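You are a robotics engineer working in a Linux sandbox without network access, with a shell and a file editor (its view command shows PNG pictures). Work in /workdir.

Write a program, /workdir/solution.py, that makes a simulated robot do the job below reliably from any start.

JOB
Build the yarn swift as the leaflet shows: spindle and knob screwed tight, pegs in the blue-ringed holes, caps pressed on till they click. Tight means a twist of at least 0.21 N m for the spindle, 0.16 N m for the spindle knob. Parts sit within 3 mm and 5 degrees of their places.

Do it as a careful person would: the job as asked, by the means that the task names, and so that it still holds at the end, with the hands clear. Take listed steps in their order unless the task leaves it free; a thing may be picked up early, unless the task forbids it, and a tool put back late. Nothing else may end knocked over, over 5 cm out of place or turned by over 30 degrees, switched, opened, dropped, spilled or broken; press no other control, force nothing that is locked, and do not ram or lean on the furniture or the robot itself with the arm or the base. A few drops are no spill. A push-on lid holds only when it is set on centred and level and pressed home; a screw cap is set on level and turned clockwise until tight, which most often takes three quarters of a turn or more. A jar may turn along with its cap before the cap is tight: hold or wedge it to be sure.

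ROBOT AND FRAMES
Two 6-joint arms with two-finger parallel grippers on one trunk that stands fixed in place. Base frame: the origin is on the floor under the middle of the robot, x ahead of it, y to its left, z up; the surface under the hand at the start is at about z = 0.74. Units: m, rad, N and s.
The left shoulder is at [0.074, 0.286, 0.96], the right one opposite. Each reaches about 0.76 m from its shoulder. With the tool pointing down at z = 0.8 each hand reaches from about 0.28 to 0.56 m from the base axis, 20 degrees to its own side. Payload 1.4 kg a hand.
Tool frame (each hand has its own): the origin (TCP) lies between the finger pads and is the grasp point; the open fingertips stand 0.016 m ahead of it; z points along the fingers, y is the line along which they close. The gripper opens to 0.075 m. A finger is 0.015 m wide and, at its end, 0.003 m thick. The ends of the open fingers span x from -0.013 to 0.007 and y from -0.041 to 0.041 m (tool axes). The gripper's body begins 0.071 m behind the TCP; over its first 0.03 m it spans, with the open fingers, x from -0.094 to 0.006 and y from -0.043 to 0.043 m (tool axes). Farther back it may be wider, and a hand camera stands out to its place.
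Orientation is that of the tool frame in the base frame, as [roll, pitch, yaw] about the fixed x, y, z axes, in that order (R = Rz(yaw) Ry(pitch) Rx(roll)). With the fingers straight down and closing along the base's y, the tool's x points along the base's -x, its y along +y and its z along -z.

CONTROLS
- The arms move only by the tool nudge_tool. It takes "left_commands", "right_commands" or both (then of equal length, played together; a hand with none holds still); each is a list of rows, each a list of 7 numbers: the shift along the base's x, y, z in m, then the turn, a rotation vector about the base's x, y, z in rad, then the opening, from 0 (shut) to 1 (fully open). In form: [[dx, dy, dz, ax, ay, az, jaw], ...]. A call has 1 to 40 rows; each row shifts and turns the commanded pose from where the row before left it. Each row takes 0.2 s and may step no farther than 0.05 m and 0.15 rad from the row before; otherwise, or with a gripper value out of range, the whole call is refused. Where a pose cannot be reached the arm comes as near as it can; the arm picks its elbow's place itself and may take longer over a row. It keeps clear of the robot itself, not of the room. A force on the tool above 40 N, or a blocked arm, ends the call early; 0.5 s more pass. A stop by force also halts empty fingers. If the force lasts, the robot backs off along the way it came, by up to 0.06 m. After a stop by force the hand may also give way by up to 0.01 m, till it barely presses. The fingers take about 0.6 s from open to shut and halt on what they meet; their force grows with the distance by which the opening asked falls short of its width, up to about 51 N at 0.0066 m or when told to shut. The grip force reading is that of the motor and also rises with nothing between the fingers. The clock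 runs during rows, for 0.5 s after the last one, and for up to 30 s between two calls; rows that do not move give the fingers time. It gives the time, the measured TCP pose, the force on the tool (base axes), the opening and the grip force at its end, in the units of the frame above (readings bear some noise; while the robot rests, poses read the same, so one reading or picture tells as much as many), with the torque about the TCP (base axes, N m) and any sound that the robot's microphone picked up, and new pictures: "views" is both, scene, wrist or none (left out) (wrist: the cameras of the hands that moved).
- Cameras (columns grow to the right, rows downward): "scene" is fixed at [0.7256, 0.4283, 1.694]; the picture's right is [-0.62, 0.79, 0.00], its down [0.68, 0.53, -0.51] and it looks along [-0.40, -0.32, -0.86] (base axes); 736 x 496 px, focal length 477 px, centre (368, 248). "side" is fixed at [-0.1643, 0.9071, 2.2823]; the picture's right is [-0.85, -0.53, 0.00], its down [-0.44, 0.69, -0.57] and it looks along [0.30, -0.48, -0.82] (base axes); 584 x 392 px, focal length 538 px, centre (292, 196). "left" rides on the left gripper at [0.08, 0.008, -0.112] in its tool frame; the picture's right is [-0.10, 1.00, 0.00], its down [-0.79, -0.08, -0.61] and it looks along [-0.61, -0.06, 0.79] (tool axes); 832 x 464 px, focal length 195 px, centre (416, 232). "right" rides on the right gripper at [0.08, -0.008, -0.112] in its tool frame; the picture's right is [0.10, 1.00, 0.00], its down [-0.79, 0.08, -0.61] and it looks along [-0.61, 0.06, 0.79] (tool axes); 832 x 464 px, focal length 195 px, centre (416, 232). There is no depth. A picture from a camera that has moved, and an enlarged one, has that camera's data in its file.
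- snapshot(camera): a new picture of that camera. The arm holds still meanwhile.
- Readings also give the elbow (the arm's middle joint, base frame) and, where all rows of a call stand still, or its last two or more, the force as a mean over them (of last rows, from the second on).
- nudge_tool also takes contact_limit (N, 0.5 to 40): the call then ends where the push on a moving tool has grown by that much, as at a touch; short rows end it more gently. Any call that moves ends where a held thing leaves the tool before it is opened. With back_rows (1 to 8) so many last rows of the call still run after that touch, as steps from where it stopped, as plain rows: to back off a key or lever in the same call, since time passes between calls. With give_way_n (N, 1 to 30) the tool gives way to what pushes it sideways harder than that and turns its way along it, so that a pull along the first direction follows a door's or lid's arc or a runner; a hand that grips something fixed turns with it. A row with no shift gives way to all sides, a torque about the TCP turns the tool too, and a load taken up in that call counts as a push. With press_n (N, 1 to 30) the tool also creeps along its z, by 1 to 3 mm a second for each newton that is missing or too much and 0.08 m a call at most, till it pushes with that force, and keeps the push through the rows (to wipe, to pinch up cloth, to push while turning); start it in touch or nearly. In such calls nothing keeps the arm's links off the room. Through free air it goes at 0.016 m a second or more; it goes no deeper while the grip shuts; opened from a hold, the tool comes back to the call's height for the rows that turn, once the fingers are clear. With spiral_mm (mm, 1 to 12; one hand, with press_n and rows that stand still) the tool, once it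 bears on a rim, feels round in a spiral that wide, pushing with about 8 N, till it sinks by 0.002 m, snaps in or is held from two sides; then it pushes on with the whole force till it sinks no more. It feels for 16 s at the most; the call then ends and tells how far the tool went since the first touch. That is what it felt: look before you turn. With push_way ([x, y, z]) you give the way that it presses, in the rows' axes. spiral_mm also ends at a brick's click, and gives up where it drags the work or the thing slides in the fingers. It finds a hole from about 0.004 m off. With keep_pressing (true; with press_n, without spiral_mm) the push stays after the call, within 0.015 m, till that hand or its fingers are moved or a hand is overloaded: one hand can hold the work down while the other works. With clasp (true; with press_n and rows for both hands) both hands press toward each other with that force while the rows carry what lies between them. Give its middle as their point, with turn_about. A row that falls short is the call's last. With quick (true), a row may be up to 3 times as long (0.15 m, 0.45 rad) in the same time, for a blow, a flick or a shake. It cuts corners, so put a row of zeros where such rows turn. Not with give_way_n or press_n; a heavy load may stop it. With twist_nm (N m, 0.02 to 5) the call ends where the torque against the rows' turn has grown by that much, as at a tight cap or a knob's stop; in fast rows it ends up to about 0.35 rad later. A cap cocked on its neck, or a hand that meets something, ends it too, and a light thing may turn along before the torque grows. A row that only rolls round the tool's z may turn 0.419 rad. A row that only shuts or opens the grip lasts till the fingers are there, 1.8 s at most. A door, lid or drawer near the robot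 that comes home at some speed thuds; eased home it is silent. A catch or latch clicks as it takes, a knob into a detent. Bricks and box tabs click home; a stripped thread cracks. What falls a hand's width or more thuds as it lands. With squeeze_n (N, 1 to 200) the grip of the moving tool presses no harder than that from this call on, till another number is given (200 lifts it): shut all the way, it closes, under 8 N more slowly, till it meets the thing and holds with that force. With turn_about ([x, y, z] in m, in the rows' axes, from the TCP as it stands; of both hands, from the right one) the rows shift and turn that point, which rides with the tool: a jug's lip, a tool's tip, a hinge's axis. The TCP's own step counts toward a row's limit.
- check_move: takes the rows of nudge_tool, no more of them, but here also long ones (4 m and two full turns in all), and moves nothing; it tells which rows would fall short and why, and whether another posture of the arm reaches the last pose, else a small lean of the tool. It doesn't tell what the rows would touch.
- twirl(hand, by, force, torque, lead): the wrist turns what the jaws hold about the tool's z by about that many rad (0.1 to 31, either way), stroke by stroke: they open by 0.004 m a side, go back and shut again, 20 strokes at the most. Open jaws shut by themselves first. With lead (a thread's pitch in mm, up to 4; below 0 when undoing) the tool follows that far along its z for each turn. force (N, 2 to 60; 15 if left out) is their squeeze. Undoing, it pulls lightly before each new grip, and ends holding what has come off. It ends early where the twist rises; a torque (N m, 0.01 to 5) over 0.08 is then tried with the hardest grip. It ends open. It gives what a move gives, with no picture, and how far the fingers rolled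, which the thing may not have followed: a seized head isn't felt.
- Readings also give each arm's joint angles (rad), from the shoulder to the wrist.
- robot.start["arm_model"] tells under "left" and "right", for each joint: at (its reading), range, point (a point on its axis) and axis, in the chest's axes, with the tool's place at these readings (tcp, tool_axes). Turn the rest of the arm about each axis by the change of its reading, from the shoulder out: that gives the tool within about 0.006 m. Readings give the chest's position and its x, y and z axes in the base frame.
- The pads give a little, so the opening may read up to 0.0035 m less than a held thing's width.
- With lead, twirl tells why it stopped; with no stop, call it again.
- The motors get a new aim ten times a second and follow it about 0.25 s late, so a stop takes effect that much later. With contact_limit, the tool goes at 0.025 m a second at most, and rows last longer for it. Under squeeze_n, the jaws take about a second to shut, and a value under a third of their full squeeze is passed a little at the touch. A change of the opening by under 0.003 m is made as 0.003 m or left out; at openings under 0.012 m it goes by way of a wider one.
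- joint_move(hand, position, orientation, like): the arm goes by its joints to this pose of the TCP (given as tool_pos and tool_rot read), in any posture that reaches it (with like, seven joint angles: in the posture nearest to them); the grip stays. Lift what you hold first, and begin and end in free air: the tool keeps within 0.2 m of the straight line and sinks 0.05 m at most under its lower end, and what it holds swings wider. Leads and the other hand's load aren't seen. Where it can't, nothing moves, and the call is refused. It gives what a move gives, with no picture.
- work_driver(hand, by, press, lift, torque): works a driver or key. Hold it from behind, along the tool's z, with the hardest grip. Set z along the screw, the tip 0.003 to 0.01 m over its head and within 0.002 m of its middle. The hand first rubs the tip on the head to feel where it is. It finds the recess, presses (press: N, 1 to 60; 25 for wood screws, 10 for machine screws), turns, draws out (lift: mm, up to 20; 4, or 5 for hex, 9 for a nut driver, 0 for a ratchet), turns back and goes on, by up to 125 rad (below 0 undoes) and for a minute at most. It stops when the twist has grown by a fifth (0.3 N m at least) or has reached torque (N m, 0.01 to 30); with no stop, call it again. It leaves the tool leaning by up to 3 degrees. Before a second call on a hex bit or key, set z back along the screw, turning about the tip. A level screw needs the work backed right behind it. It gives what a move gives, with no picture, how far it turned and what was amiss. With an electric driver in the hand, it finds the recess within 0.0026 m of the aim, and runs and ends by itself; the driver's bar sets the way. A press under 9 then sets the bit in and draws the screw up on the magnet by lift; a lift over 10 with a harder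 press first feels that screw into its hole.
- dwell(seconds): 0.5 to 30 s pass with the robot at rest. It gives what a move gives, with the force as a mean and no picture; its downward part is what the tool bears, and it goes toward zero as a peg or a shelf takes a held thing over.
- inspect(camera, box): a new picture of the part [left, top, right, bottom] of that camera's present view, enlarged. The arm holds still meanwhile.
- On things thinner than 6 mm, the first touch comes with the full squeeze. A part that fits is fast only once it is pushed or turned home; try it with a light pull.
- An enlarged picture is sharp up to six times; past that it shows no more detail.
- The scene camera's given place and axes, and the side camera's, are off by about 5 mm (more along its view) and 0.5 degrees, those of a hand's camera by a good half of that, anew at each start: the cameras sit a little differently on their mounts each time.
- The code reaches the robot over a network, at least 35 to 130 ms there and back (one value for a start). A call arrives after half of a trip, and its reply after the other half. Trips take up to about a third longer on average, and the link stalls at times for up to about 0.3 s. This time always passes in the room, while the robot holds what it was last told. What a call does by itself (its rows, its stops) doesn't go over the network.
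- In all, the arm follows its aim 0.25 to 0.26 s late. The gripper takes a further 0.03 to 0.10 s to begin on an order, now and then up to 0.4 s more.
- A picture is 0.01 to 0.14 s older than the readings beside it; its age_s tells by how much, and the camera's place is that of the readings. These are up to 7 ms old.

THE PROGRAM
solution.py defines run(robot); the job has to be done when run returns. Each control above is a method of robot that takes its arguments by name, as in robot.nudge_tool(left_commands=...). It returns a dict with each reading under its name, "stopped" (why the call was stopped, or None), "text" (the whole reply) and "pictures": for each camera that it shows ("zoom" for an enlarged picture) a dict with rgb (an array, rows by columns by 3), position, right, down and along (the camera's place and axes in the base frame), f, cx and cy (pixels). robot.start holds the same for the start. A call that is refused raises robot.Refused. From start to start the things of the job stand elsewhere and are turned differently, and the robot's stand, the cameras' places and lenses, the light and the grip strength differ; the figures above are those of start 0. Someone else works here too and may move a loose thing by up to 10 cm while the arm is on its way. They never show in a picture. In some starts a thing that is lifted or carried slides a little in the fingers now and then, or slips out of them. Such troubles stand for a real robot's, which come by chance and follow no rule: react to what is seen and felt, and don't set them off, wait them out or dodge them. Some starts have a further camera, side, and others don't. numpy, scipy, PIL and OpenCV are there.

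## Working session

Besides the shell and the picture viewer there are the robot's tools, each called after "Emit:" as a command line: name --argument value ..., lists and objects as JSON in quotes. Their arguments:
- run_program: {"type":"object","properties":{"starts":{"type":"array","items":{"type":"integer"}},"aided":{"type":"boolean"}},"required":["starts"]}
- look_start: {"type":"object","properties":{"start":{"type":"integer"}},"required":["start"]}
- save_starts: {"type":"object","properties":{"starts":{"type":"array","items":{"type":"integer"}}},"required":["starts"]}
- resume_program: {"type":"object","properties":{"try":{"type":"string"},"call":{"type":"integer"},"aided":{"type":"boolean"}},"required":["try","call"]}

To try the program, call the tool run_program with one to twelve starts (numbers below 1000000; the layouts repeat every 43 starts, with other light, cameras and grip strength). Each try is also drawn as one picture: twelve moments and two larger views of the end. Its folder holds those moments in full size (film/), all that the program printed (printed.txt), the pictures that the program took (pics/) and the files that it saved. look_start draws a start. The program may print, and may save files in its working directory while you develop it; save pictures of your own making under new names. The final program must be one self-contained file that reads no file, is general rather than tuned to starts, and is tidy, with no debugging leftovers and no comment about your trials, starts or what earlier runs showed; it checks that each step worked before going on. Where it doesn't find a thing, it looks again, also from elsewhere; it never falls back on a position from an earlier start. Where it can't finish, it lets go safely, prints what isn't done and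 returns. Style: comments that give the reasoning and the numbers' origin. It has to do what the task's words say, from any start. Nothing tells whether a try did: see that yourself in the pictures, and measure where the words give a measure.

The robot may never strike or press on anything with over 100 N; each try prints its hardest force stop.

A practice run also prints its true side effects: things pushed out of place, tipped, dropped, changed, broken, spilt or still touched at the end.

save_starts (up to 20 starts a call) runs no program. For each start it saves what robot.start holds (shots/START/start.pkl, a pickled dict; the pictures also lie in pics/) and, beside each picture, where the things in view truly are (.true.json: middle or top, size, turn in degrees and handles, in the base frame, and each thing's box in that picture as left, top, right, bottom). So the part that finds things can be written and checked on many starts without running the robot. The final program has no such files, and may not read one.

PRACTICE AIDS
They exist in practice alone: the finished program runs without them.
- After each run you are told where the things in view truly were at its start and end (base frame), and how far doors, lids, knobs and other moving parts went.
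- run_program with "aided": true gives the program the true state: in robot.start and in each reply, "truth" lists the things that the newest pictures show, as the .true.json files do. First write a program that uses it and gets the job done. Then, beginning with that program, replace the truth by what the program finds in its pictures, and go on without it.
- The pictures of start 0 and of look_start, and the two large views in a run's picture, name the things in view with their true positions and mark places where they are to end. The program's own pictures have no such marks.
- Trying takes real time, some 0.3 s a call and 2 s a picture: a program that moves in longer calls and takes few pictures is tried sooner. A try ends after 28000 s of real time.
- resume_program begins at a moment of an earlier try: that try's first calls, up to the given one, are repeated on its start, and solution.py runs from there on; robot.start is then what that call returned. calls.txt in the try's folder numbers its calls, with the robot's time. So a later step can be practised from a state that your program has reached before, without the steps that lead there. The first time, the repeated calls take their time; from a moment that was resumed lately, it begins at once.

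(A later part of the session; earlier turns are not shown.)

```bash
cd /workdir; cat src/c_vision.py src/d_kinematics.py
```

```text
# ---------------------------------------------------------------- pictures and model fitting

class Body:
    """A rigid thing and its pose in its parent's frame (the base frame if there is none).

    cov tells how sure that pose is, and play how far it may have changed by the next look.
    A part that is fitted with play has its true place as home.
    """

    def __init__(self, name, shape=None, T=None, parent=None, cov=None):
        self.name, self.shape, self.parent = name, shape, parent
        self.local = np.eye(4) if T is None else T
        self.cov = self.play = cov
        self.home = None

    @property
    def T(self):
        return self.local if self.parent is None else self.parent.T @ self.local

    @property
    def p(self):
        return self.T[:3, 3]

    @property
    def axis(self):
        return self.T[:3, 2]

    @property
    def middle(self):
        return apply(self.T, self.shape.middle)

    def put(self, T, cov=None):
        self.local = T if self.parent is None else inv(self.parent.T) @ T
        self.cov = self.cov if cov is None else cov

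    def attach(self, parent):
        T, self.parent = self.T, parent
        self.put(T)

    def rides_on(self, other):
        return self is other or (self.parent is not None and self.parent.rides_on(other))


class Picture:
    """A picture, the body of its camera (x right, y down, z along the view) and the robot's bodies in its way."""

    def __init__(self, data, camera, robot):
        self.rgb = np.array(data["rgb"], np.float32)
        # In bright light pale wood's red is cut off at 255; it is put back as 1.17 times its green.
        red, green, blue = np.moveaxis(self.rgb, -1, 0)
        np.maximum(red, 1.17 * green, out=red, where=(red > 248) & (blue < 0.83 * green))
        self.camera, self.robot = camera, robot
        self.f, self.centre = data["f"], np.array([data["cx"], data["cy"]])
        self.size = np.array(self.rgb.shape[1::-1])

    def keep(self):
        """Part the picture from its camera, so that it stays good when the hand moves on."""
        old = self.camera
        self.camera = Body("still", T=old.T, cov=old.cov)
        self.robot = [Body(body.name, body.shape, body.local, body.parent and self.camera) for body in self.robot]
        return self

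    def project(self, points):
        seen = apply(inv(self.camera.T), points)
        return self.centre + self.f * seen[..., :2] / np.maximum(seen[..., 2:], 1e-4)

    def rays(self, pixels):
        ahead = (np.asarray(pixels, float) - self.centre) / self.f
        return unit(np.concatenate([ahead, np.ones_like(ahead[..., :1])], -1)) @ self.camera.T[:3, :3].T

    def on_plane(self, pixels, z):
        rays, eye = self.rays(pixels), self.camera.p
        return eye + rays * (z - eye[2]) / np.minimum(rays[..., 2:], -1e-3)

    def holds(self, pixels, margin=2):
        return np.all((pixels > margin) & (pixels < self.size - margin), -1)

    def sample(self, pixels):
        grid = (pixels - 0.5).astype(np.float32)
        return cv2.remap(self.rgb, grid[..., 0], grid[..., 1], cv2.INTER_LINEAR, borderMode=cv2.BORDER_REPLICATE)


def tones_of(rgb):
    """Colours as in COLOURS. The 10 added levels keep dark grain from counting."""
    r, g, b = np.moveaxis(np.log(rgb + 10), -1, 0)
    return np.stack([(r + g + b) / 3, r - g, g - b], -1)


def camera_pose(data):
    axes = np.array([data["right"], data["down"], data["along"]]).T
    return pose(data["position"], Rotation.from_matrix(axes).as_matrix())


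def trace(bodies, eye, rays):
    """What each ray meets first: distance, body and solid (by index), colour (each -1 for none), face normal."""
    distance, normal = np.full(len(rays), np.inf), np.zeros((len(rays), 3))
    owner, piece, colour = np.full((3, len(rays)), -1)
    for index, body in enumerate(bodies):
        T = body.T
        start, ways = apply(inv(T), eye), rays @ T[:3, :3]
        for number, solid in enumerate(body.shape.solids):
            to = solid.middle - start
            near = np.flatnonzero((to @ to - np.maximum(ways @ to, 0) ** 2 < solid.radius ** 2)
                                  | (to @ to < solid.radius ** 2))
            if len(near):
                t, face = solid.hit(start, ways[near])
                first = t < distance[near]
                near = near[first]
                distance[near], owner[near], piece[near], colour[near] = t[first], index, number, solid.colour
                normal[near] = solid.planes[face[first], :3] @ T[:3, :3].T
    return distance, owner, piece, colour, normal


def edge_points(shape, eye, spacing):
    """Points along the edges that face an eye: place, direction, and (solid, -1, -1) or a circle's (-1, colours)."""
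    points, ways, kinds = [], [], []
    for number, solid in enumerate(shape.solids):
        facing = solid.height(eye) > 0
        a, b = facing[solid.face_a], facing[solid.face_b]
        shown = np.flatnonzero((a != b) | (a & solid.sharp))
        if not len(shown):
            continue
        spans = solid.ends[shown] - solid.starts[shown]
        lengths = np.linalg.norm(spans, axis=1)
        ends = np.cumsum(lengths)
        at = np.arange(spacing / 2, ends[-1], spacing)
        edge = np.searchsorted(ends, at)
        points.append(solid.ends[shown][edge] - spans[edge] * ((ends[edge] - at) / lengths[edge])[:, None])
        ways.append(unit(spans[edge]))
        kinds.append(np.tile([number, -1, -1], (len(at), 1)))
    for x, z, radius, side, inner, outer in shape.circles:
        if (eye[2] - z * MM) * side > 0:
            turn = np.linspace(0, 2 * np.pi, max(8, int(2 * np.pi * radius * MM / spacing)), endpoint=False)
            out = np.c_[np.cos(turn), np.sin(turn), 0 * turn]
            points.append((np.array([x, 0, z]) + radius * out) * MM)
            ways.append(np.cross(Z * side, out))
            kinds.append(np.tile([-1, COLOUR[inner], COLOUR[outer]], (len(turn), 1)))
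    return np.vstack(points), np.vstack(ways), np.vstack(kinds)


class Edges:
    """The edges of one body that a picture should show, and where along their normals they are found."""

    def __init__(self, picture, body, bodies):
        self.picture, self.body = picture, body
        T, eye = body.T, picture.camera.p
        size = body.shape.radius
        spacing = max(3 * norm(body.middle - eye) / picture.f, size / 25 if size < 0.1 else size / 50)
        local, ways, kinds = edge_points(body.shape, apply(inv(T), eye), spacing)
        points = apply(T, local)
        pixels = picture.project(points)
        along = picture.project(points + 0.1 * MM * ways @ T[:3, :3].T) - pixels
        keep = picture.holds(pixels, 5) & ((points - eye) @ picture.camera.axis > 0.02)
        local, points, pixels, kinds = local[keep], points[keep], pixels[keep], kinds[keep]
        normals = unit(along[keep])[:, ::-1] * [-1, 1]
        distance = np.linalg.norm(points - eye, axis=1)
        scale = picture.f / ((points - eye) @ picture.camera.axis)

        # A ray on either side of an edge tells what lies there, and whether something hides the edge.
        aside = normals * np.maximum(1.0, 0.5 * MM * scale)[:, None]
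        both = trace(bodies + picture.robot, eye, picture.rays(np.vstack([pixels - aside, pixels + aside])))
        depth, owner, piece, colour, face = (np.stack(np.split(value, 2), 1) for value in both)
        own, circle = owner == bodies.index(body), kinds[:, 0] < 0
        itself = own & ((piece == kinds[:, :1]) | circle[:, None])
        beyond = depth - distance[:, None]
        hidden = (~itself & (beyond < -2 * MM)).any(1) | (circle & (beyond < -5 * MM).any(1))
        seamless = ((colour[:, 0] == colour[:, 1]) & (np.abs(beyond) < 5 * MM).all(1)
                    & (np.sum(face[:, 0] * face[:, 1], 1) > 0.8))
        keep = ~hidden & np.where(circle, own.all(1), itself.any(1) & ~seamless)
        colour = np.where(circle[:, None], kinds[:, 1:], colour)
        keep &= (colour >= 0).all(1)
        self.local, self.normals, self.colours, self.scale = local[keep], normals[keep], colour[keep], scale[keep]
        self.crease = self.colours[:, 0] == self.colours[:, 1]
        self.found, self.weight = pixels[keep], np.zeros(keep.sum())

    def search(self, reach):
        """Take the best step between the two expected colours within reach (m) of each edge point."""
        if not len(self.local):
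            return
        picture = self.picture
        pixels = picture.project(apply(self.body.T, self.local))
        limit = np.clip(reach * self.scale, 2.5, 60)
        stride = np.maximum(0.7, limit / 16)[:, None]
        offsets = np.arange(-22, 23) * stride
        line = pixels[:, None] + offsets[..., None] * self.normals[:, None]
        beside = self.normals[:, None, ::-1] * [-1, 1] * np.maximum(1.0, 0.3 * MM * self.scale)[:, None, None]
        tones = tones_of(np.mean([picture.sample(line + k * beside) for k in (-1, 0, 1)], 0))
        before = (tones[:, 1:-7] + tones[:, 2:-6]) / 2
        after = (tones[:, 6:-2] + tones[:, 7:-1]) / 2
        offsets = offsets[:, 4:-4]

        # Shade changes brightness much and hue little, so hue counts threefold.
        weights = np.array([1, 3, 3])
        step = (after - before) * weights
        slope = np.sum((tones[:, 5:-3] - tones[:, 3:-5]) * weights * unit(step), -1)
        expected = PALETTE[self.colours][:, None]
        leeway = 0.06 + 0.3 * np.abs(expected[..., 1:])
        misfit = np.sum(((np.stack([before, after], 2)[..., 1:] - expected[..., 1:]) / leeway) ** 2, (2, 3))
        misfit += ((step[..., 0] - expected[..., 1, 0] + expected[..., 0, 0]) / 0.5) ** 2
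        strength = np.linalg.norm(step, axis=-1)
        score = strength ** 2 / (strength ** 2 + 0.15 ** 2) / (1 + misfit / 6) ** 2
        peak = (slope >= np.roll(slope, 1, 1)) & (slope >= np.roll(slope, -1, 1)) & (slope > 0.04)
        score *= peak & (np.abs(offsets) <= limit[:, None]) & picture.holds(line[:, 4:-4], 3)
        best = np.argmax(score * np.sqrt(np.minimum(slope, 0.6).clip(0)) * np.exp(-0.7 * (offsets / limit[:, None]) ** 2), 1)
        best = best.clip(1, offsets.shape[1] - 2)
        rows = np.arange(len(best))
        low, top, high = (slope[rows, best + k] for k in (-1, 0, 1))
        between = np.clip(0.5 * (low - high) / np.minimum(low - 2 * top + high, -1e-6), -0.5, 0.5)
        self.found = pixels + self.normals * (offsets[rows, best] + between * stride[:, 0])[:, None]
        self.weight = score[rows, best] * np.where(self.crease, 0.5, 1.0)

    def misses(self):
        """How far each edge lies from where it was found (m, across the view), and how that grows as it moves."""
        picture = self.picture
        points = apply(self.body.T, self.local)
        camera = picture.camera.T
        seen = apply(inv(camera), points)
        pixels = picture.centre + picture.f * seen[:, :2] / seen[:, 2:]
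        slant = -np.sum(self.normals * seen[:, :2], 1) / seen[:, 2]
        rate = np.c_[self.normals, slant] @ camera[:3, :3].T
        return points, np.sum((pixels - self.found) * self.normals, 1) / self.scale, rate

    def matched(self):
        """For each edge between two colours, whether it was found where the model has it."""
        tolerance = 0.5 * MM + 0.8 / self.scale
        return ((np.abs(self.misses()[1]) < tolerance) & (self.weight > 0.1))[~self.crease]


def fit(pictures, fitted, free, bodies, reaches):
    """Move the free bodies (parts, hands, cameras) till the fitted ones' edges lie on the pictures' edges.

    Each free body is held to its former pose by its covariance, which is then replaced by the new one.
    The search narrows through the given reaches (mm). Returns each fitted body's matched share and count.
    """
    former = [body.T if body.parent is None else body.local for body in free]
    priors = [np.linalg.inv(body.cov) for body in free]
    for reach in reaches:
        seen = [Edges(picture, body, bodies) for picture in pictures for body in fitted]
        seen = [edges for edges in seen if len(edges.local)]
        for edges in seen:
            edges.search(reach * MM)
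        for width in (0.6, 0.35, 0.25):
            H, g = np.zeros((6 * len(free),) * 2), np.zeros(6 * len(free))
            for edges in seen:
                points, miss, rate = edges.misses()
                # An edge is good to 0.3 px and 0.15 mm; beyond some 30 points of a body, errors are shared.
                noise = np.hypot(0.3 / edges.scale, 0.15 * MM)
                scatter = np.maximum(noise, 0.25 * reach * MM)
                weight = edges.weight / (1 + (miss / np.maximum(2 * noise, width * reach * MM)) ** 2) ** 2
                weight /= scatter ** 2 * max(1, len(miss) / 30)
                J = np.zeros((len(miss), 6 * len(free)))
                for i, body in enumerate(free):
                    sign = int(edges.body.rides_on(body)) - int(edges.picture.camera.rides_on(body))
                    if sign:
                        axes = np.eye(3) if body.parent is None else body.parent.T[:3, :3]
                        J[:, 6 * i:6 * i + 6] = sign * np.c_[rate @ axes, np.cross(points - body.p, rate) @ axes]
                H += J.T @ (J * weight[:, None])
                g += J.T @ (weight * miss)
            for i, body in enumerate(free):
                block = slice(6 * i, 6 * i + 6)
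                H[block, block] += priors[i]
                g[block] += priors[i] @ step_between(former[i], body.local)
                if body.shape is not None and body.shape.is_round:
                    H[6 * i + 3:6 * i + 6, 6 * i + 3:6 * i + 6] += 1e4 * np.outer(body.local[:3, 2], body.local[:3, 2])
            cov = np.linalg.inv(H)
            for body, step in zip(free, (-cov @ g).reshape(-1, 6)):
                body.local = stepped(body.local, step)
    for i, body in enumerate(free):
        body.cov = cov[6 * i:6 * i + 6, 6 * i:6 * i + 6]
    matches = {body: np.concatenate([edges.matched() for edges in seen if edges.body is body] + [[]]) for body in fitted}
    return {body: (match.mean() if len(match) else 0.0, len(match)) for body, match in matches.items()}


# ---------------------------------------------------------------- kinematics
# Lengths (m) and ranges are those of robot.start["arm_model"]. The joints, from the shoulder out:
# swing about z, three bends in the arm's plane, a sideways tilt, and the roll.

SHOULDER = np.array([0.02, 0, 0])
LINKS = np.array([0.264, 0.2523, 0.074])
ELBOW_KINK = 0.2403
WRIST_TO_TCP = np.array([0.0443, 0, 0.1667])
LOWEST = np.array([-2.58, -1.535, 0.035, -1.535, -1.535, -2.059])
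HIGHEST = np.array([2.58, 2.059, 3.054, 1.535, 1.535, 2.059])
DOWN = np.diag([-1.0, 1.0, -1.0])


def skeleton(q):
    """Shoulder, elbow, wrist bend and wrist, in the frame of the arm's foot."""
    leans = np.array([q[1], q[1] + q[2] - ELBOW_KINK, q[1] + q[2] + q[3]])
    links = LINKS[:, None] * np.c_[np.sin(leans), np.zeros(3), np.cos(leans)]
    return np.cumsum(np.vstack([SHOULDER, links]), 0) @ rot(Z * q[0]).T


def forward(q):
    R = rot(Z * q[0]) @ rot(Y * (q[1] + q[2] + q[3])) @ rot(X * q[4]) @ rot(Z * q[5])
    return pose(skeleton(q)[-1] + R @ WRIST_TO_TCP, R)


def inverse(T):
    """The elbow-up joint angles for a TCP pose, or for an array of poses; one too far away gives a straight arm."""
    x, y, z = np.moveaxis(T[..., :3, 3] - T[..., :3, :3] @ WRIST_TO_TCP, -1, 0)
    heading = np.arctan2(y, x)
    cos, sin = np.cos(heading)[..., None], np.sin(heading)[..., None]
    ahead, aside = cos * T[..., 0, :3] + sin * T[..., 1, :3], cos * T[..., 1, :3] - sin * T[..., 0, :3]
    pitch = np.arctan2(ahead[..., 2], T[..., 2, 2]) % (2 * np.pi)
    out, up = np.hypot(x, y) - SHOULDER[0] - LINKS[2] * np.sin(pitch), z - LINKS[2] * np.cos(pitch)
    bend = np.arccos(np.clip((out ** 2 + up ** 2 - LINKS[0] ** 2 - LINKS[1] ** 2) / (2 * LINKS[0] * LINKS[1]), -1, 1))
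    lean = np.arctan2(out, up) - np.arctan2(LINKS[1] * np.sin(bend), LINKS[0] + LINKS[1] * np.cos(bend))
    elbow = bend + ELBOW_KINK
    return np.stack([heading, lean, elbow, pitch - lean - elbow, -np.arcsin(np.clip(aside[..., 2], -1, 1)),
                     np.arctan2(aside[..., 0], aside[..., 1])], -1)


def slack(q):
    """How far (rad) the joints are from their limits and the elbow from straight, where it lifts badly."""
    return np.minimum(np.minimum(q - LOWEST, HIGHEST - q).min(-1), q[..., 2] - ELBOW_KINK - 0.35)
```

```bash
cd /workdir; cat src/e_arm.py src/f_search.py
```

```text
# ---------------------------------------------------------------- an arm, and where it truly is

# The ways in which an arm differs from its readings, as slices of one error vector: each joint's
# zero, the pose of the arm's foot, the camera on its mount, each joint's backlash, and what is left
# over at one resting place. A Kalman filter learns them from every picture of the hand's camera.
ZEROS, FOOT, MOUNT, BACKLASH, PASSING = (slice(i, i + 6) for i in range(0, 30, 6))
ERROR_SPREAD = np.r_[np.array([1.5, 1.5, 1.5, 3, 2, 3]) * DEG, [10 * MM] * 3, [1 * DEG] * 3,
                     [1.5 * MM] * 3, [0.3 * DEG] * 3, [0.1 * DEG] * 6, [0.07 * DEG] * 6]
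# Each joint is a spring (N m / rad) with dry friction, which stops it this far short of its aim.
# Both follow from how far the readings trail the command, in free air and against the table.
STIFFNESS = np.array([80, 80, 80, 10, 10, 10])
FRICTION = np.array([0.18, 0.5, 0.38, 0.32, 0.4, 0.28]) * DEG
FULL_OPENING = 0.075


class Arm:
    def __init__(self, robot, side):
        self.robot, self.side = robot, side
        start = robot.start
        self.chest = pose(start["chest position"], np.array(start["chest axes"]).T)
        self.foot = self.chest @ pose([0.06, 0.3 if side == "left" else -0.3, 0])
        self.mirror = np.ones(6) if side == "left" else np.array([-1, 1, 1, 1, -1, -1])
        self.error, self.doubt = np.zeros(30), np.diag(ERROR_SPREAD ** 2)
        self.q = self.read_joints(start)
        self.mount = inv(self.foot @ forward(self.q)) @ camera_pose(start["pictures"][side])
        self.aim, self.way, self.opening = self.q.copy(), np.zeros(6), FULL_OPENING
        self.camera = Body(side + " camera")
        self.hand = Body(side + " hand", parent=self.camera)
        self.held = None
        self.take_in(start)

    # ---- readings

    def read_joints(self, reply):
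        turn = Rotation.from_euler("xyz", reply[self.side + "_tool_rot"]).as_matrix()
        return inverse(inv(self.foot) @ pose(reply[self.side + "_tool_pos"], turn))

    def take_in(self, reply):
        q = self.read_joints(reply)
        moved, self.q, self.reply = q - self.q, q, reply
        self.way = np.clip(self.way + moved / (0.15 * DEG), -1, 1)
        keep = np.ones(30)
        keep[PASSING] = np.exp(-np.abs(moved) / (1.5 * DEG))
        self.error *= keep
        self.doubt = self.doubt * np.outer(keep, keep) + np.diag((1 - keep ** 2) * ERROR_SPREAD ** 2)
        self.doubt[ZEROS, ZEROS] += np.eye(6) * (0.05 * DEG) ** 2 * norm(moved)
        self.width = reply[self.side + "_grip_width"]
        self.hand.shape = hand_shape(round(self.width / MM))
        self.place_bodies()

    def true_tcp(self, q, error=None):
        error = self.error if error is None else error
        return stepped(self.foot, error[FOOT]) @ forward(q + error[ZEROS] - error[BACKLASH] * self.way + error[PASSING])

    def true_camera(self, error):
        return self.true_tcp(self.q, error) @ stepped(self.mount, error[MOUNT])

    def place_bodies(self):
        T = self.true_camera(self.error)
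        self.rates = np.array([step_between(T, self.true_camera(self.error + 1e-5 * e)) for e in np.eye(30)]).T / 1e-5
        self.camera.put(T, self.rates @ self.doubt @ self.rates.T + spread(0.1, 0.1, 0.02, 0.02))
        self.hand.put(self.true_tcp(self.q))
        self.expected = T, self.camera.cov

    def learn(self):
        """Take over what a fit has made of the camera's pose."""
        T, cov = self.expected
        gain = self.doubt @ self.rates.T @ np.linalg.inv(cov)
        self.error = self.error + gain @ step_between(T, self.camera.T)
        self.doubt = self.doubt - gain @ (cov - self.camera.cov) @ gain.T
        self.place_bodies()

    def joints_for(self, T):
        """The readings at which the TCP is truly at T."""
        error = self.error
        return inverse(inv(stepped(self.foot, error[FOOT])) @ T) - error[ZEROS] + error[BACKLASH] * self.way - error[PASSING]

    def heard(self, *sounds):
        return any(sound in line for line in self.reply["text"].splitlines() if line.startswith("heard") for sound in sounds)

    @property
    def grasp(self):
        """The hand's pose in the frame of what it holds."""
        return inv(self.held.T) @ self.hand.T

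    def outline(self, q, opening=None):
        """The hand, wrist, forearm and upper arm as bodies, at these readings."""
        hand = Body("hand", hand_shape(round((self.width if opening is None else opening) / MM)), self.true_tcp(q))
        joints = apply(stepped(self.foot, self.error[FOOT]), skeleton(q + self.error[ZEROS]))
        links = [Body("link", shape, pose(a, swing(Z, b - a))) for shape, a, b in zip(LINK_SHAPES, joints, joints[1:])]
        return [hand, *links[::-1]]

    # ---- moving

    def spring(self, q, force, point, torque=np.zeros(3)):
        """How far the aim must lie past q to exert this force, at this point of the tool frame, and torque."""
        T = forward(q) @ pose(point)
        rates = np.array([step_between(T, forward(q + 1e-5 * e) @ pose(point)) for e in np.eye(6)]) / 1e-5
        return rates @ np.r_[force, torque] / STIFFNESS

    def sag(self, q):
        if self.held is None:
            return np.zeros(6)
        return self.spring(q, Z * self.held.shape.weight, apply(inv(self.grasp), self.held.shape.middle))

    def send(self, aims):
        """Take the commanded pose through these joint angles, one row for each."""
        for first in range(0, len(aims), 40):
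            poses = [self.foot @ forward(q) for q in [self.aim, *aims[first:first + 40]]]
            rows = [[*map(float, step_between(a, b)), self.opening / FULL_OPENING] for a, b in zip(poses, poses[1:])]
            try:
                self.take_in(self.robot.nudge_tool(**{self.side + "_commands": rows}))
            except self.robot.Refused as refusal:
                raise Trouble(f"a move was refused: {refusal}") from None
            self.aim = self.q if self.reply["stopped"] else aims[first:first + 40][-1]
            if self.held and self.width < 0.005:
                raise Lost(self.held)
            if self.reply["stopped"]:
                raise Trouble(f"the {self.side} arm was stopped: {self.reply['stopped']}")

    def run(self, path, pace):
        """Take the aim through a path of joint angles, in rows of up to 0.04 m and 0.13 rad at full pace."""
        aims = [self.aim]
        for q in path:
            start = aims[-1]
            poses = [forward(start + (q - start) * share) for share in np.linspace(0, 1, 7)]
            steps = [step_between(a, b) for a, b in zip(poses, poses[1:])]
            count = int(6 * max(max(norm(step[:3]) / 0.04, norm(step[3:]) / 0.13) for step in steps) / pace) + 1
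            aims += [start + (q - start) * (i + 1) / count for i in range(count)]
        self.send(aims[1:])

    def steer(self, path, pace=1.0, press=None):
        """Take the readings through a path: each joint is aimed past its goal by its sag and friction.

        With press, it is aimed farther still, so that the held part bears down with so many newtons.
        """
        aims, last = [], self.q
        lag = np.clip(self.aim - self.q - self.sag(self.q), -FRICTION, FRICTION)
        for q in path:
            share = np.clip((q - last) / (0.15 * DEG), -1, 1)
            lag = lag + np.abs(share) * (np.sign(share) * FRICTION - lag)
            aims.append(q + self.sag(q) + lag + (self.spring(q, -Z * press, self.working_point) if press else 0))
            last = q
        self.run(aims, pace)
        if press is None:
            # What is still amiss in free air shows where the command really stands; sticking scatters by 0.15 degrees.
            amiss = self.q - last
            self.aim = self.aim + 0.7 * amiss - 0.6 * amiss.clip(-0.15 * DEG, 0.15 * DEG)

    @property
    def working_point(self):
        return inv(self.grasp)[:3, 3] if self.held else np.zeros(3)

    def line(self, T, pace=0.5, press=None):
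        """Move the TCP straight to its true pose T."""
        step = step_between(self.hand.T, T)
        count = int(max(norm(step[:3]) / 0.02, norm(step[3:]) / 0.1)) + 1
        path = [self.joints_for(stepped(self.hand.T, step * (i + 1) / count)) for i in range(count)]
        self.steer(path, pace, press)

    def rise(self, height):
        """Go straight up, as far toward this height as the arm reaches."""
        for share in (1, 0.7, 0.4):
            T = shifted(self.hand.T, Z * height * share)
            if slack(self.joints_for(T)) > -0.1:
                break
        self.line(T)

    def jaws(self, opening):
        self.opening = float(np.clip(opening, 0, FULL_OPENING))
        self.send([self.aim] * 2)


# ---------------------------------------------------------------- finding things anywhere in a picture

TABLE_TOP = 0.74
# The tilts (degrees) at which each part comes to rest on a flat top, or leans on the edge of a plate.
TILTS = {SPINDLE: (0, 105), KNOB: (0, 52, 90, 180), BUSH: (0, 20), CAP: (0, 25, 90, 180), PEG: (90,),
         **dict.fromkeys((PALE_FOOT, DARK_FOOT, PALE_ARM, DARK_ARM), (0, 30, -30, 90, -90, 180))}


class Evidence:
    """For each pixel, at half size: how much better a colour would suit it than what is known to lie there.

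    Once the table is known, the room beyond it doesn't count.
    """

    def __init__(self, picture, things):
        self.picture = picture
        width, height = picture.size // 2
        tones = tones_of(cv2.resize(picture.rgb[:height * 2, :width * 2], (width, height), interpolation=cv2.INTER_AREA))
        tones = tones.reshape(-1, 3)
        self.rays = picture.rays(np.stack(np.meshgrid(np.arange(width), np.arange(height)), -1).reshape(-1, 2) * 2 + 1)
        self.depth, owner, _, known, _ = trace(things + picture.robot, picture.camera.p, self.rays)

        # Exposure and colour cast differ from picture to picture; the mat and the grey plates tell them.
        leeway = np.c_[np.full(len(PALETTE), 0.22), 0.04 + 0.22 * np.abs(PALETTE[:, 1:])].astype(np.float32)
        presumed = np.where(owner < 0, COLOUR["mat"] if not things else -1, known)
        offset = tones - PALETTE[presumed]
        plain = np.isin(presumed, [COLOUR["mat"], COLOUR["grey"]]) & (np.abs(offset / leeway[presumed])[:, 1:] < 1.7).all(1)
        palette = PALETTE + (np.median(offset[plain], 0) if plain.sum() > 50 else np.median(offset[:, 0]) * X)
        burnt_out = tones_of(np.full(3, 255))
        palette[palette[:, 0] > burnt_out[0]] = burnt_out
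        self.cost = np.stack([np.log1p(np.square((tones - colour) / room) @ np.full(3, 1 / 3, np.float32))
                              for colour, room in zip(palette.astype(np.float32), leeway)], 1)
        self.unknown = self.cost.min(1) + 1
        self.standing = np.minimum(self.unknown, np.where(owner < 0, np.inf, self.cost[np.arange(len(known)), known]))
        self.depth[(owner >= len(things)) | ((known < 0) & bool(things))] = 0

    def add(self, body):
        depth, _, _, known, _ = trace([body], self.picture.camera.p, self.rays)
        nearer = np.flatnonzero(depth < self.depth)
        self.depth[nearer] = depth[nearer] * (known[nearer] >= 0)
        self.standing[nearer] = np.minimum(self.unknown[nearer], self.cost[nearer, known[nearer]])

    def at(self, points, colours):
        """The gain at these points, from -0.5 to 1, and whether they would be seen."""
        picture = self.picture
        seen = apply(inv(picture.camera.T).astype(np.float32), points.astype(np.float32))
        width, height = picture.size // 2
        scale = np.float32(picture.f / 2) / np.maximum(seen[..., 2], 1e-3)
        column, row = ((seen[..., i] * scale + np.float32(picture.centre[i] / 2)).astype(np.int32) for i in (0, 1))
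        inside = (column > 0) & (column < width) & (row > 0) & (row < height)
        index = (row * width + column) * inside
        inside &= np.sqrt(np.square(seen) @ np.ones(3, np.float32)) < self.depth[index] + 0.004
        return np.clip(self.standing[index] - self.cost[index, colours], -0.5, 1) * inside, inside


def support(views, points, colours):
    """How well the views bear out these colours at each row of points: each view adds 1 at best."""
    return np.sum([view.at(points, colours)[0].mean(-1) for view in views], 0)


def yaws(first, last, step):
    return np.array([rot(Z * a * DEG) for a in np.arange(first, last + 0.1, step)])


def likely_poses(views, shape, turns, floors, count, random):
    """Distinct poses in which the shape, turned in one of these ways and on one of these floors, suits the views."""
    points, colours = shape.filling
    points = points - shape.bulk
    step = np.clip(np.sort(shape.high - shape.low)[1] / 3, 0.006, 0.05)
    grid = np.stack(np.meshgrid(np.arange(0.1, 1.0, step), np.arange(-0.8, 0.8, step)), -1).reshape(-1, 2)
    heights = -((shape.corners - shape.bulk) @ turns.transpose(0, 2, 1))[..., 2].min(1)

    # Only places near the shape's main colour are worth trying in every turn.
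    places = np.vstack([np.c_[grid, np.full(len(grid), floor)] for floor in floors])
    around = random.normal(0, step, (12, 3)) * [1, 1, 0] + Z * heights.mean()
    promise = np.sum([view.at(places[:, None] + around, np.bincount(colours).argmax())[0].clip(0).sum(1) for view in views], 0)
    places = places[np.argsort(-promise)[:max(300, 200000 // (len(turns) * 60))]]
    middles = np.vstack([places + Z * height for height in heights])
    scores = np.concatenate([support(views, places[:, None] + Z * height + points[:60] @ turn.T, colours[:60])
                             for turn, height in zip(turns, heights)])

    # Each of the best is bettered by drawing poses round it, ever closer, and taking the mean of the best.
    poses = []
    for _ in range(4 * count):
        if len(poses) == count or scores.max() <= 0:
            break
        middle, turn = middles[scores.argmax()], turns[scores.argmax() // len(places)]
        first = middle
        for size in (1, 0.8, 0.5, 0.3, 0.15):
            tries = middle + random.normal(0, size * (shape.high - shape.low) / 6, (60, 3)) @ turn.T * [1, 1, 0]
            spins = Rotation.from_rotvec(random.normal(0, size * 0.05, (60, 1)) * Z).as_matrix() @ turn
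            top = np.argsort(-support(views, tries[:, None] + points @ spins.transpose(0, 2, 1), colours))[:6]
            middle, turn = tries[top].mean(0), Rotation.from_matrix(spins[top]).mean().as_matrix()
        for place in (first, middle):
            scores[np.all(np.abs((middles - place) @ turn) < (shape.high - shape.low) / 3 + step, 1)] = 0
        if all(norm(apply(T, shape.bulk) - middle) > 0.015 for T in poses):
            poses.append(pose(middle - turn @ shape.bulk, turn))
    return poses


def other_turns(shape, T):
    """The poses in which a thing may rest where it was seen: rolled if a bar, tilted any way if round."""
    if shape.is_round:
        turns = [turn @ rot(Y * tilt * DEG) for tilt in TILTS[shape] for turn in yaws(0, 330 if tilt % 180 else 0, 30)]
    else:
        turns = [T[:3, :3] @ rot(X * roll * DEG) for roll in TILTS.get(shape, (0,))]
    return [pose(apply(T, shape.bulk) - turn @ shape.bulk, turn) for turn in turns]


def gaps_under(points, things):
    """How high each point is over the table or the plate under it."""
    eye = points.mean(0) + 10 * Z
    floors = [thing for thing in things if thing.shape in (TABLE, RACK, REST)]
    return np.minimum(trace(floors, eye, unit(points - eye))[0] - np.linalg.norm(points - eye, axis=1), points[:, 2] - TABLE_TOP)


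def resting(body, things):
    """The body's pose at rest, and how sure that is: flat if it is then borne all round, else let down as it is."""
    if not 40 * DEG < angle(body.axis, Z) < 140 * DEG:
        T = turned(body.T, swing(body.axis, Z * np.sign(body.axis[2])), body.middle)
        points = apply(T, body.shape.points)
        points = points[points[:, 2] < points[:, 2].min() + 0.1 * MM]
        gaps = gaps_under(points, things)
        borne = (points - body.middle)[gaps < gaps.min() + 1 * MM]
        around = np.sort(np.arctan2(borne[:, 1], borne[:, 0]))
        if np.diff(around, append=around[0] + 2 * np.pi).max() < 178 * DEG:
            return shifted(T, -Z * gaps.min()), spread(5, 0.7, 0.3, 3)
    return shifted(body.T, -Z * gaps_under(apply(body.T, body.shape.points), things).min()), spread(5, 0.7, 2, 3)


def overlap(a, b):
    """The share of one body's bulk that lies inside another."""
    points = apply(inv(b.T) @ a.T, a.shape.filling[0])
    return np.mean(np.any([solid.height(points).max(1) < 0 for solid in b.shape.solids], 0))


def settle(pictures, shape, T, cov, things):
    """The pose near T in which the shape's edges suit the pictures best: their matched share, and a body there."""
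    def fitted(start, pictures, reaches, cov=cov):
        trial = Body("trial", shape, start, cov=cov)
        share, count = fit(pictures, [trial], [trial], things + [trial], reaches)[trial]
        # Few edges prove little, a part seldom lies on its side or its back, and it never sinks into the table.
        seldom = angle(trial.axis, Z) > 60 * DEG and shape not in (SPINDLE, KNOB, PEG)
        sunk = max(0, TABLE_TOP - apply(trial.T, shape.corners)[:, 2].min() - 0.03 * shape.radius)
        return share * count / (count + 10) * (0.75 if seldom else 1) / (1 + (sunk / 0.01) ** 2), trial

    def sharpness(picture):
        distance = max(0.05, (T[:3, 3] - picture.camera.p) @ picture.camera.axis)
        return picture.holds(picture.project(T[:3, 3])) * picture.f / distance

    def share(trial):
        return trial[0]

    reaches = (8, 4, 2, 1) if shape.is_round else (40, 20, 10, 5, 2)
    best = fitted(T, pictures, reaches)
    if best[0] < (0.75 if shape.is_round else 0.6):
        nearest = sorted(pictures, key=sharpness)[-3:]
        starts = other_turns(shape, T if shape.is_round else best[1].T)
        trials = sorted((fitted(start, nearest, (8, 4)) for start in starts), key=share)
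        best = max([best] + [fitted(trial.T, pictures, reaches[-4:]) for _, trial in trials[-4:]], key=share)
    if shape in TILTS:
        T, cov = resting(best[1], things)
        trial = fitted(T, pictures, reaches[-3:], cov)
        best = trial if trial[0] > best[0] - 0.12 else best
    return best


def find(bench, views, bodies):
    """Seek bodies of one colour anywhere in the views, and give them the places that suit them best together."""
    options = {}
    for shape in dict.fromkeys(body.shape for body in bodies):
        if shape.is_round:
            turns = yaws(0, 170, 10) @ rot(Y * 90 * DEG) if shape is PEG else yaws(0, 0, 1)
            floors, cov = [TABLE_TOP, TABLE_TOP + RACK_PLATE], spread(6, 6, 15, 15)
        elif shape in TILTS:
            turns, floors, cov = yaws(0, 175, 5), [TABLE_TOP, TABLE_TOP + REST.high[2]], spread(25, 8, 8, 4)
        else:
            turns, floors, cov = yaws(-30, 30, 5), [TABLE_TOP], spread(25, 0.3, 0.1, 4)
        options[shape] = [(0.1, None)]
        for T in likely_poses(views, shape, turns, floors, 2 + len(bodies), bench.random):
            share, trial = settle([view.picture for view in views], shape, T, cov, bench.things)
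            points, colours = shape.filling
            gain, seen = np.sum([np.mean(view.at(apply(trial.T, points), colours), 1) for view in views], 0)
            if max(overlap(trial, body) for body in bench.things) < 0.3 or shape not in TILTS:
                options[shape].append((share * np.sqrt(max(0, gain) / (seen + 0.3)), trial))

    @functools.cache
    def apart(a, b):
        return None in (a, b) or max(overlap(a, b), overlap(b, a)) < 0.15

    choices = [choice for choice in itertools.product(*(options[body.shape] for body in bodies))
               if all(apart(a, b) for (_, a), (_, b) in itertools.combinations(choice, 2))]
    for body, (_, trial) in zip(bodies, max(choices, key=lambda choice: sum(score for score, _ in choice))):
        if trial:
            body.put(trial.T, trial.cov + spread(2, 0.5, 0.2, 0.5))
            body.play = trial.play
            bench.things.append(body)
            for view in views:
                view.add(body)
```

```bash
cd /workdir; cat src/g_bench.py src/h_survey.py
```

```text
# ---------------------------------------------------------------- looking and moving about the table

def clearance(movers, obstacle, enough):
    """The least distance between the movers and an obstacle, up to enough."""
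    for mover in movers:
        if norm(mover.middle - obstacle.middle) - mover.shape.radius - obstacle.shape.radius < enough:
            T = inv(obstacle.T) @ mover.T
            enough = obstacle.shape.gap(apply(T, mover.shape.points), enough)
            enough = mover.shape.gap(apply(inv(T), obstacle.shape.points), enough) if enough > 0 else enough
    return enough


def room(movers, obstacles, enough):
    for obstacle in obstacles:
        enough = clearance(movers, obstacle, enough)
        if enough <= 0:
            break
    return enough


class Bench:
    """The arms and all that is known of the things on the table."""

    def __init__(self, robot):
        self.robot = robot
        self.left, self.right = self.arms = Arm(robot, "left"), Arm(robot, "right")
        self.stand = Body("stand", STAND, self.left.chest)
        self.cameras = {name: Body(name, T=camera_pose(data), cov=spread(6, 6, 0.6, 0.6))
                        for name, data in robot.start["pictures"].items()} | {arm.side: arm.camera for arm in self.arms}
        self.things = []
        self.random = np.random.default_rng(0)

    def other(self, arm):
        return self.left if arm is self.right else self.right

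    def picture(self, name, box=None):
        """A new picture from a hand's camera or a fixed one, whole or of an enlarged part."""
        if box is None:
            data = self.robot.snapshot(camera=name)["pictures"][name]
        else:
            data = self.robot.inspect(camera=name, box=box)["pictures"]["zoom"]
        robot = [self.stand]
        for arm in self.arms:
            robot += arm.outline(arm.q)[:3] if arm.side == name else arm.outline(arm.q)
            if arm.side == name:
                robot[-3].attach(arm.camera)
        return Picture(data, self.cameras[name], robot)

    def obstacles(self, arm, but=()):
        return [body for body in self.things if not any(body.rides_on(gone) for gone in (arm.camera, *but))] + [self.stand]

    def zoom(self, name, wide, points, margin):
        """An enlarged picture of the points and a margin (m) round them, or None if they are out of view."""
        pixels = wide.project(points)
        border = margin * wide.f / max(0.05, (np.mean(points, 0) - wide.camera.p) @ wide.camera.axis)
        low, high = pixels.min(0) - border, pixels.max(0) + border
        half = wide.size / 2 * np.clip(np.max((high - low) / wide.size), 1 / 6, 1)
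        centre = np.clip((low + high) / 2, half, wide.size - half)
        return self.picture(name, [int(v) for v in (*(centre - half), *(centre + half))]) if wide.holds((low + high) / 2) else None

    def share(self, matches, body):
        """The matched share of a body and what is fixed to it; 1 if too little of them is in view to tell."""
        shares, counts = np.array([match for thing, match in matches.items()
                                   if thing is body or (thing.parent is body and thing.play is None)]).T
        return shares @ counts / counts.sum() if counts.sum() > (10 if body.shape.is_round else 40) else 1.0

    def respin(self, picture, body):
        """Find how far the cross has spun."""
        bars = [thing for thing in self.things if thing.rides_on(body) and not thing.shape.is_round]
        start, trials = body.local, []
        for turn in np.arange(-90, 90, 9) * DEG:
            body.local, body.cov = start @ flat(np.zeros(3), turn), spread(0.3, 0.3, 0.5, 5)
            matches = fit([picture], bars, [body], self.things, (20, 8, 3))
            trials.append((sum((share - 0.3) * count for share, count in matches.values()), body.local))
        body.local = max(trials, key=lambda trial: trial[0])[1]

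    def look(self, arm, at, points):
        """Measure the hand's true pose and these bodies' poses in one fit, with the points enlarged.

        Where a body matches badly, the search is widened. Returns each body's matched share.
        """
        pictures = [self.picture(arm.side)]
        pictures += filter(None, [self.zoom(arm.side, pictures[0], np.atleast_2d(points), 0.03)])
        former, poor = [body.local for body in at], []
        for reaches in ((6, 3, 1.5, 0.8), (20, 12, 6, 3, 1.5, 0.8)):
            arm.place_bodies()
            for body, local in zip(at, former):
                body.local = local
                if body in poor and body.home is not None and not body.shape.is_round:
                    self.respin(pictures[0], body)
                body.cov = body.play
            matches = fit(pictures, self.things, [arm.camera, *at], self.things, reaches)
            shares = {body: self.share(matches, body) for body in at}
            poor = [body for body in at if shares[body] < 0.55]
            shot(pictures, self.things, self.things, "look")  #dbg
            print(" ".join(f"{b.name} {shares[b]:.2f}/{matches[b][1]}" for b in at if shares[b] < 0.7 or b is arm.held), end=" ")  #dbg
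            if not poor:
                break
        arm.learn()
        return shares

    def travel(self, arm, goal):
        """Bring the arm to these readings by a way that keeps it and its load 15 mm from all else, or 5 mm at a pinch."""
        obstacles = self.obstacles(arm) + self.other(arm).outline(self.other(arm).q)
        load = [(body.shape, inv(arm.hand.T) @ body.T) for body in self.things if body.rides_on(arm.camera)]
        levers = np.array([0.55, 0.55, 0.45, 0.3, 0.25, 0.25 if load else 0.13])

        def room_at(q, enough):
            movers = arm.outline(q)[:3]
            return room(movers + [Body("load", shape, movers[0].T @ T) for shape, T in load], obstacles, enough)

        def raised(q, height):
            return np.clip(arm.joints_for(shifted(arm.true_tcp(q), Z * height)), LOWEST + 0.1, HIGHEST - 0.1)

        def detours():
            yield []
            for height in (0.03, 0.06, 0.1, 0.15):
                yield [raised(arm.q, height), raised(goal, height)]
            for _ in range(100):
                heights = self.random.uniform(0, 0.15, 3)
                between = arm.q + (goal - arm.q) * self.random.uniform(0, 1, 6) + self.random.normal(0, 0.2, 6)
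                yield [raised(arm.q, heights[0]), raised(between, heights[1]), raised(goal, heights[2])]

        # Where the way begins or ends close to something, the margin starts from there and grows after 4 cm.
        ends = [(q, room_at(q, 0.015) - 2 * MM) for q in (arm.q, goal)]
        for margin, growth in ((0.015, 0.15), (0.009, 0.08), (0.005, 0.03)):
            for vias in detours():
                path = [arm.q, *vias, goal]
                steps = np.vstack([np.linspace(a, b, int(norm((b - a) * levers) / 0.015) + 2) for a, b in zip(path, path[1:])])
                margins = np.min([gap + growth * (np.linalg.norm((steps - q) * levers, axis=1) - 0.04).clip(0) for q, gap in ends], 0)
                if all(slack(q) > 0 for q in vias) and all(
                        room_at(steps[i], 0.016) >= min(margins[i], margin) for i in self.random.permutation(len(steps))):
                    arm.steer(path[1:], 0.8 if load else 1.0)
                    return
        raise Trouble(f"no free way for the {arm.side} arm")


# ---------------------------------------------------------------- the survey

# Readings of the left arm (the right one mirrors them): folded out of the way, and four views that
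# cover its half of the table from 0.2 m above the pegs and turn every joint.
PARKED = np.array([1.0, -0.25, 2.0, 1.25, 0, 0])
VIEWS = np.array([[0.0, -0.25, 1.85, 1.2, 0, 0], [0.15, 0.3, 1.45, 1.2, 0.3, 1.5],
                  [-0.2, 0.25, 1.55, 1.25, -0.3, -1.5], [-0.8, 0.0, 1.75, 0.9, 0, 0.6]])


class Kit:
    """The parts of the swift, and the other things on the table."""

    def __init__(self):
        self.pale_foot, self.dark_foot = Body("pale foot", PALE_FOOT), Body("dark foot", DARK_FOOT)
        self.pale_arm, self.dark_arm = Body("pale arm", PALE_ARM), Body("dark arm", DARK_ARM)
        self.spindle, self.bush, self.knob = Body("spindle", SPINDLE), Body("bush", BUSH), Body("knob", KNOB)
        self.pegs, self.caps = [Body("peg", PEG) for _ in range(4)], [Body("cap", CAP) for _ in range(4)]
        self.rack, self.rest, self.leaflet = Body("rack", FULL_RACK), Body("rest", REST), Body("leaflet", LEAFLET)


def park(bench, arm):
    if norm(arm.q - PARKED * arm.mirror) > 0.05:
        bench.travel(arm, PARKED * arm.mirror)


def find_table(picture):
    """The table lies where its mat takes in the most green, counted in squares of a centimetre."""
    grid = np.stack(np.meshgrid(np.arange(0, 1.4, 0.01), np.arange(-1.2, 1.2, 0.01), TABLE_TOP), -1)[:, :, 0]
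    green = Evidence(picture, []).at(grid, COLOUR["mat"])[0].clip(-0.15)
    taken_in = cv2.boxFilter(green, -1, tuple(np.round(TABLE.solids[0].corners.max(0)[:2] * 200).astype(int)),
                             borderType=cv2.BORDER_CONSTANT)
    table = Body("table", TABLE, pose(grid.reshape(-1, 3)[taken_in.argmax()]), cov=spread(20, 0.3, 0.02, 0.5))
    if fit([picture], [table], [table, picture.camera], [table], (30, 15, 8, 4, 2))[table][0] < 0.3:
        raise Trouble("the table's edges weren't found")
    return table


def tour(bench, arm, views, reaches):
    """Take a picture at each view and learn the arm's errors from it. Returns them, placed by all that was learnt."""
    stills = []
    for view in views:
        bench.travel(arm, view * arm.mirror)
        picture = bench.picture(arm.side)
        fit([picture], bench.things, [arm.camera], bench.things, reaches[2 * bool(stills):])
        arm.learn()
        stills.append((arm.q, picture.keep()))
    for q, picture in stills:
        picture.camera.put(arm.true_tcp(q) @ stepped(arm.mount, arm.error[MOUNT]), spread(4, 4, 0.6, 0.6))
    park(bench, arm)
    return [picture for _, picture in stills]


def other_views(bench, arm):
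    return tour(bench, arm, VIEWS[1:] + bench.random.uniform(-0.15, 0.15, (3, 6)) * [2, 0.5, 0.5, 1, 1, 2], (12, 8, 5, 3, 2))


def find_groups(bench, pictures, groups, least):
    """Find what is missing of these groups, then fit all things and cameras together and drop the poor matches."""
    views = [Evidence(picture, bench.things) for picture in pictures]
    for group in groups:
        find(bench, views, [body for body in group if body not in bench.things])
    found = [body for group in groups for body in group if body in bench.things]
    for picture in pictures:
        picture.camera.cov = spread(4, 4, 0.6, 0.6)
    matches = fit(pictures, bench.things, found + [picture.camera for picture in pictures], bench.things, (8, 5, 3, 2))
    print(' '.join(f'{b.name} {matches[b][0]:.2f}' for b in found))  #dbg
    for body in found:
        if matches[body][0] < least:
            bench.things.remove(body)
    return [body for group in groups for body in group if body not in bench.things]


def survey(bench, kit):
    """The table, as the scene camera sees it, is the frame in which all else is measured."""
    for arm in bench.arms:
        park(bench, arm)
    pictures = [bench.picture("scene")]
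    bench.things, kit.rack.shape = [find_table(pictures[0])], FULL_RACK
    for arm in bench.arms:
        pictures += tour(bench, arm, VIEWS, (80, 50, 30, 15, 8, 4, 2))

    def find_all(groups, needless=()):
        # The second round has better placed cameras; the later ones have new views as well.
        for number, least in enumerate((0.64, 0.6, 0.5, 0.35)):
            if number > 1:
                pictures.extend(picture for arm in bench.arms for picture in other_views(bench, arm))
            missing = [body for body in find_groups(bench, pictures, groups, least) if not number or body not in needless]
            if not missing:
                return
        raise Trouble(f"the {missing[0].name} wasn't found")

    find_all([[kit.leaflet], [kit.rack], [kit.pale_foot, kit.pale_arm], [kit.dark_foot, kit.dark_arm], [kit.rest]], [kit.rest])
    kit.rack.shape = RACK
    for peg, hole in zip(kit.pegs, RACK_HOLES):
        peg.put(kit.rack.T @ pose(hole), spread(2, 1, 2, 2))
    bench.things += kit.pegs
    find_all([kit.caps, [kit.bush], [kit.spindle, kit.knob]])
```

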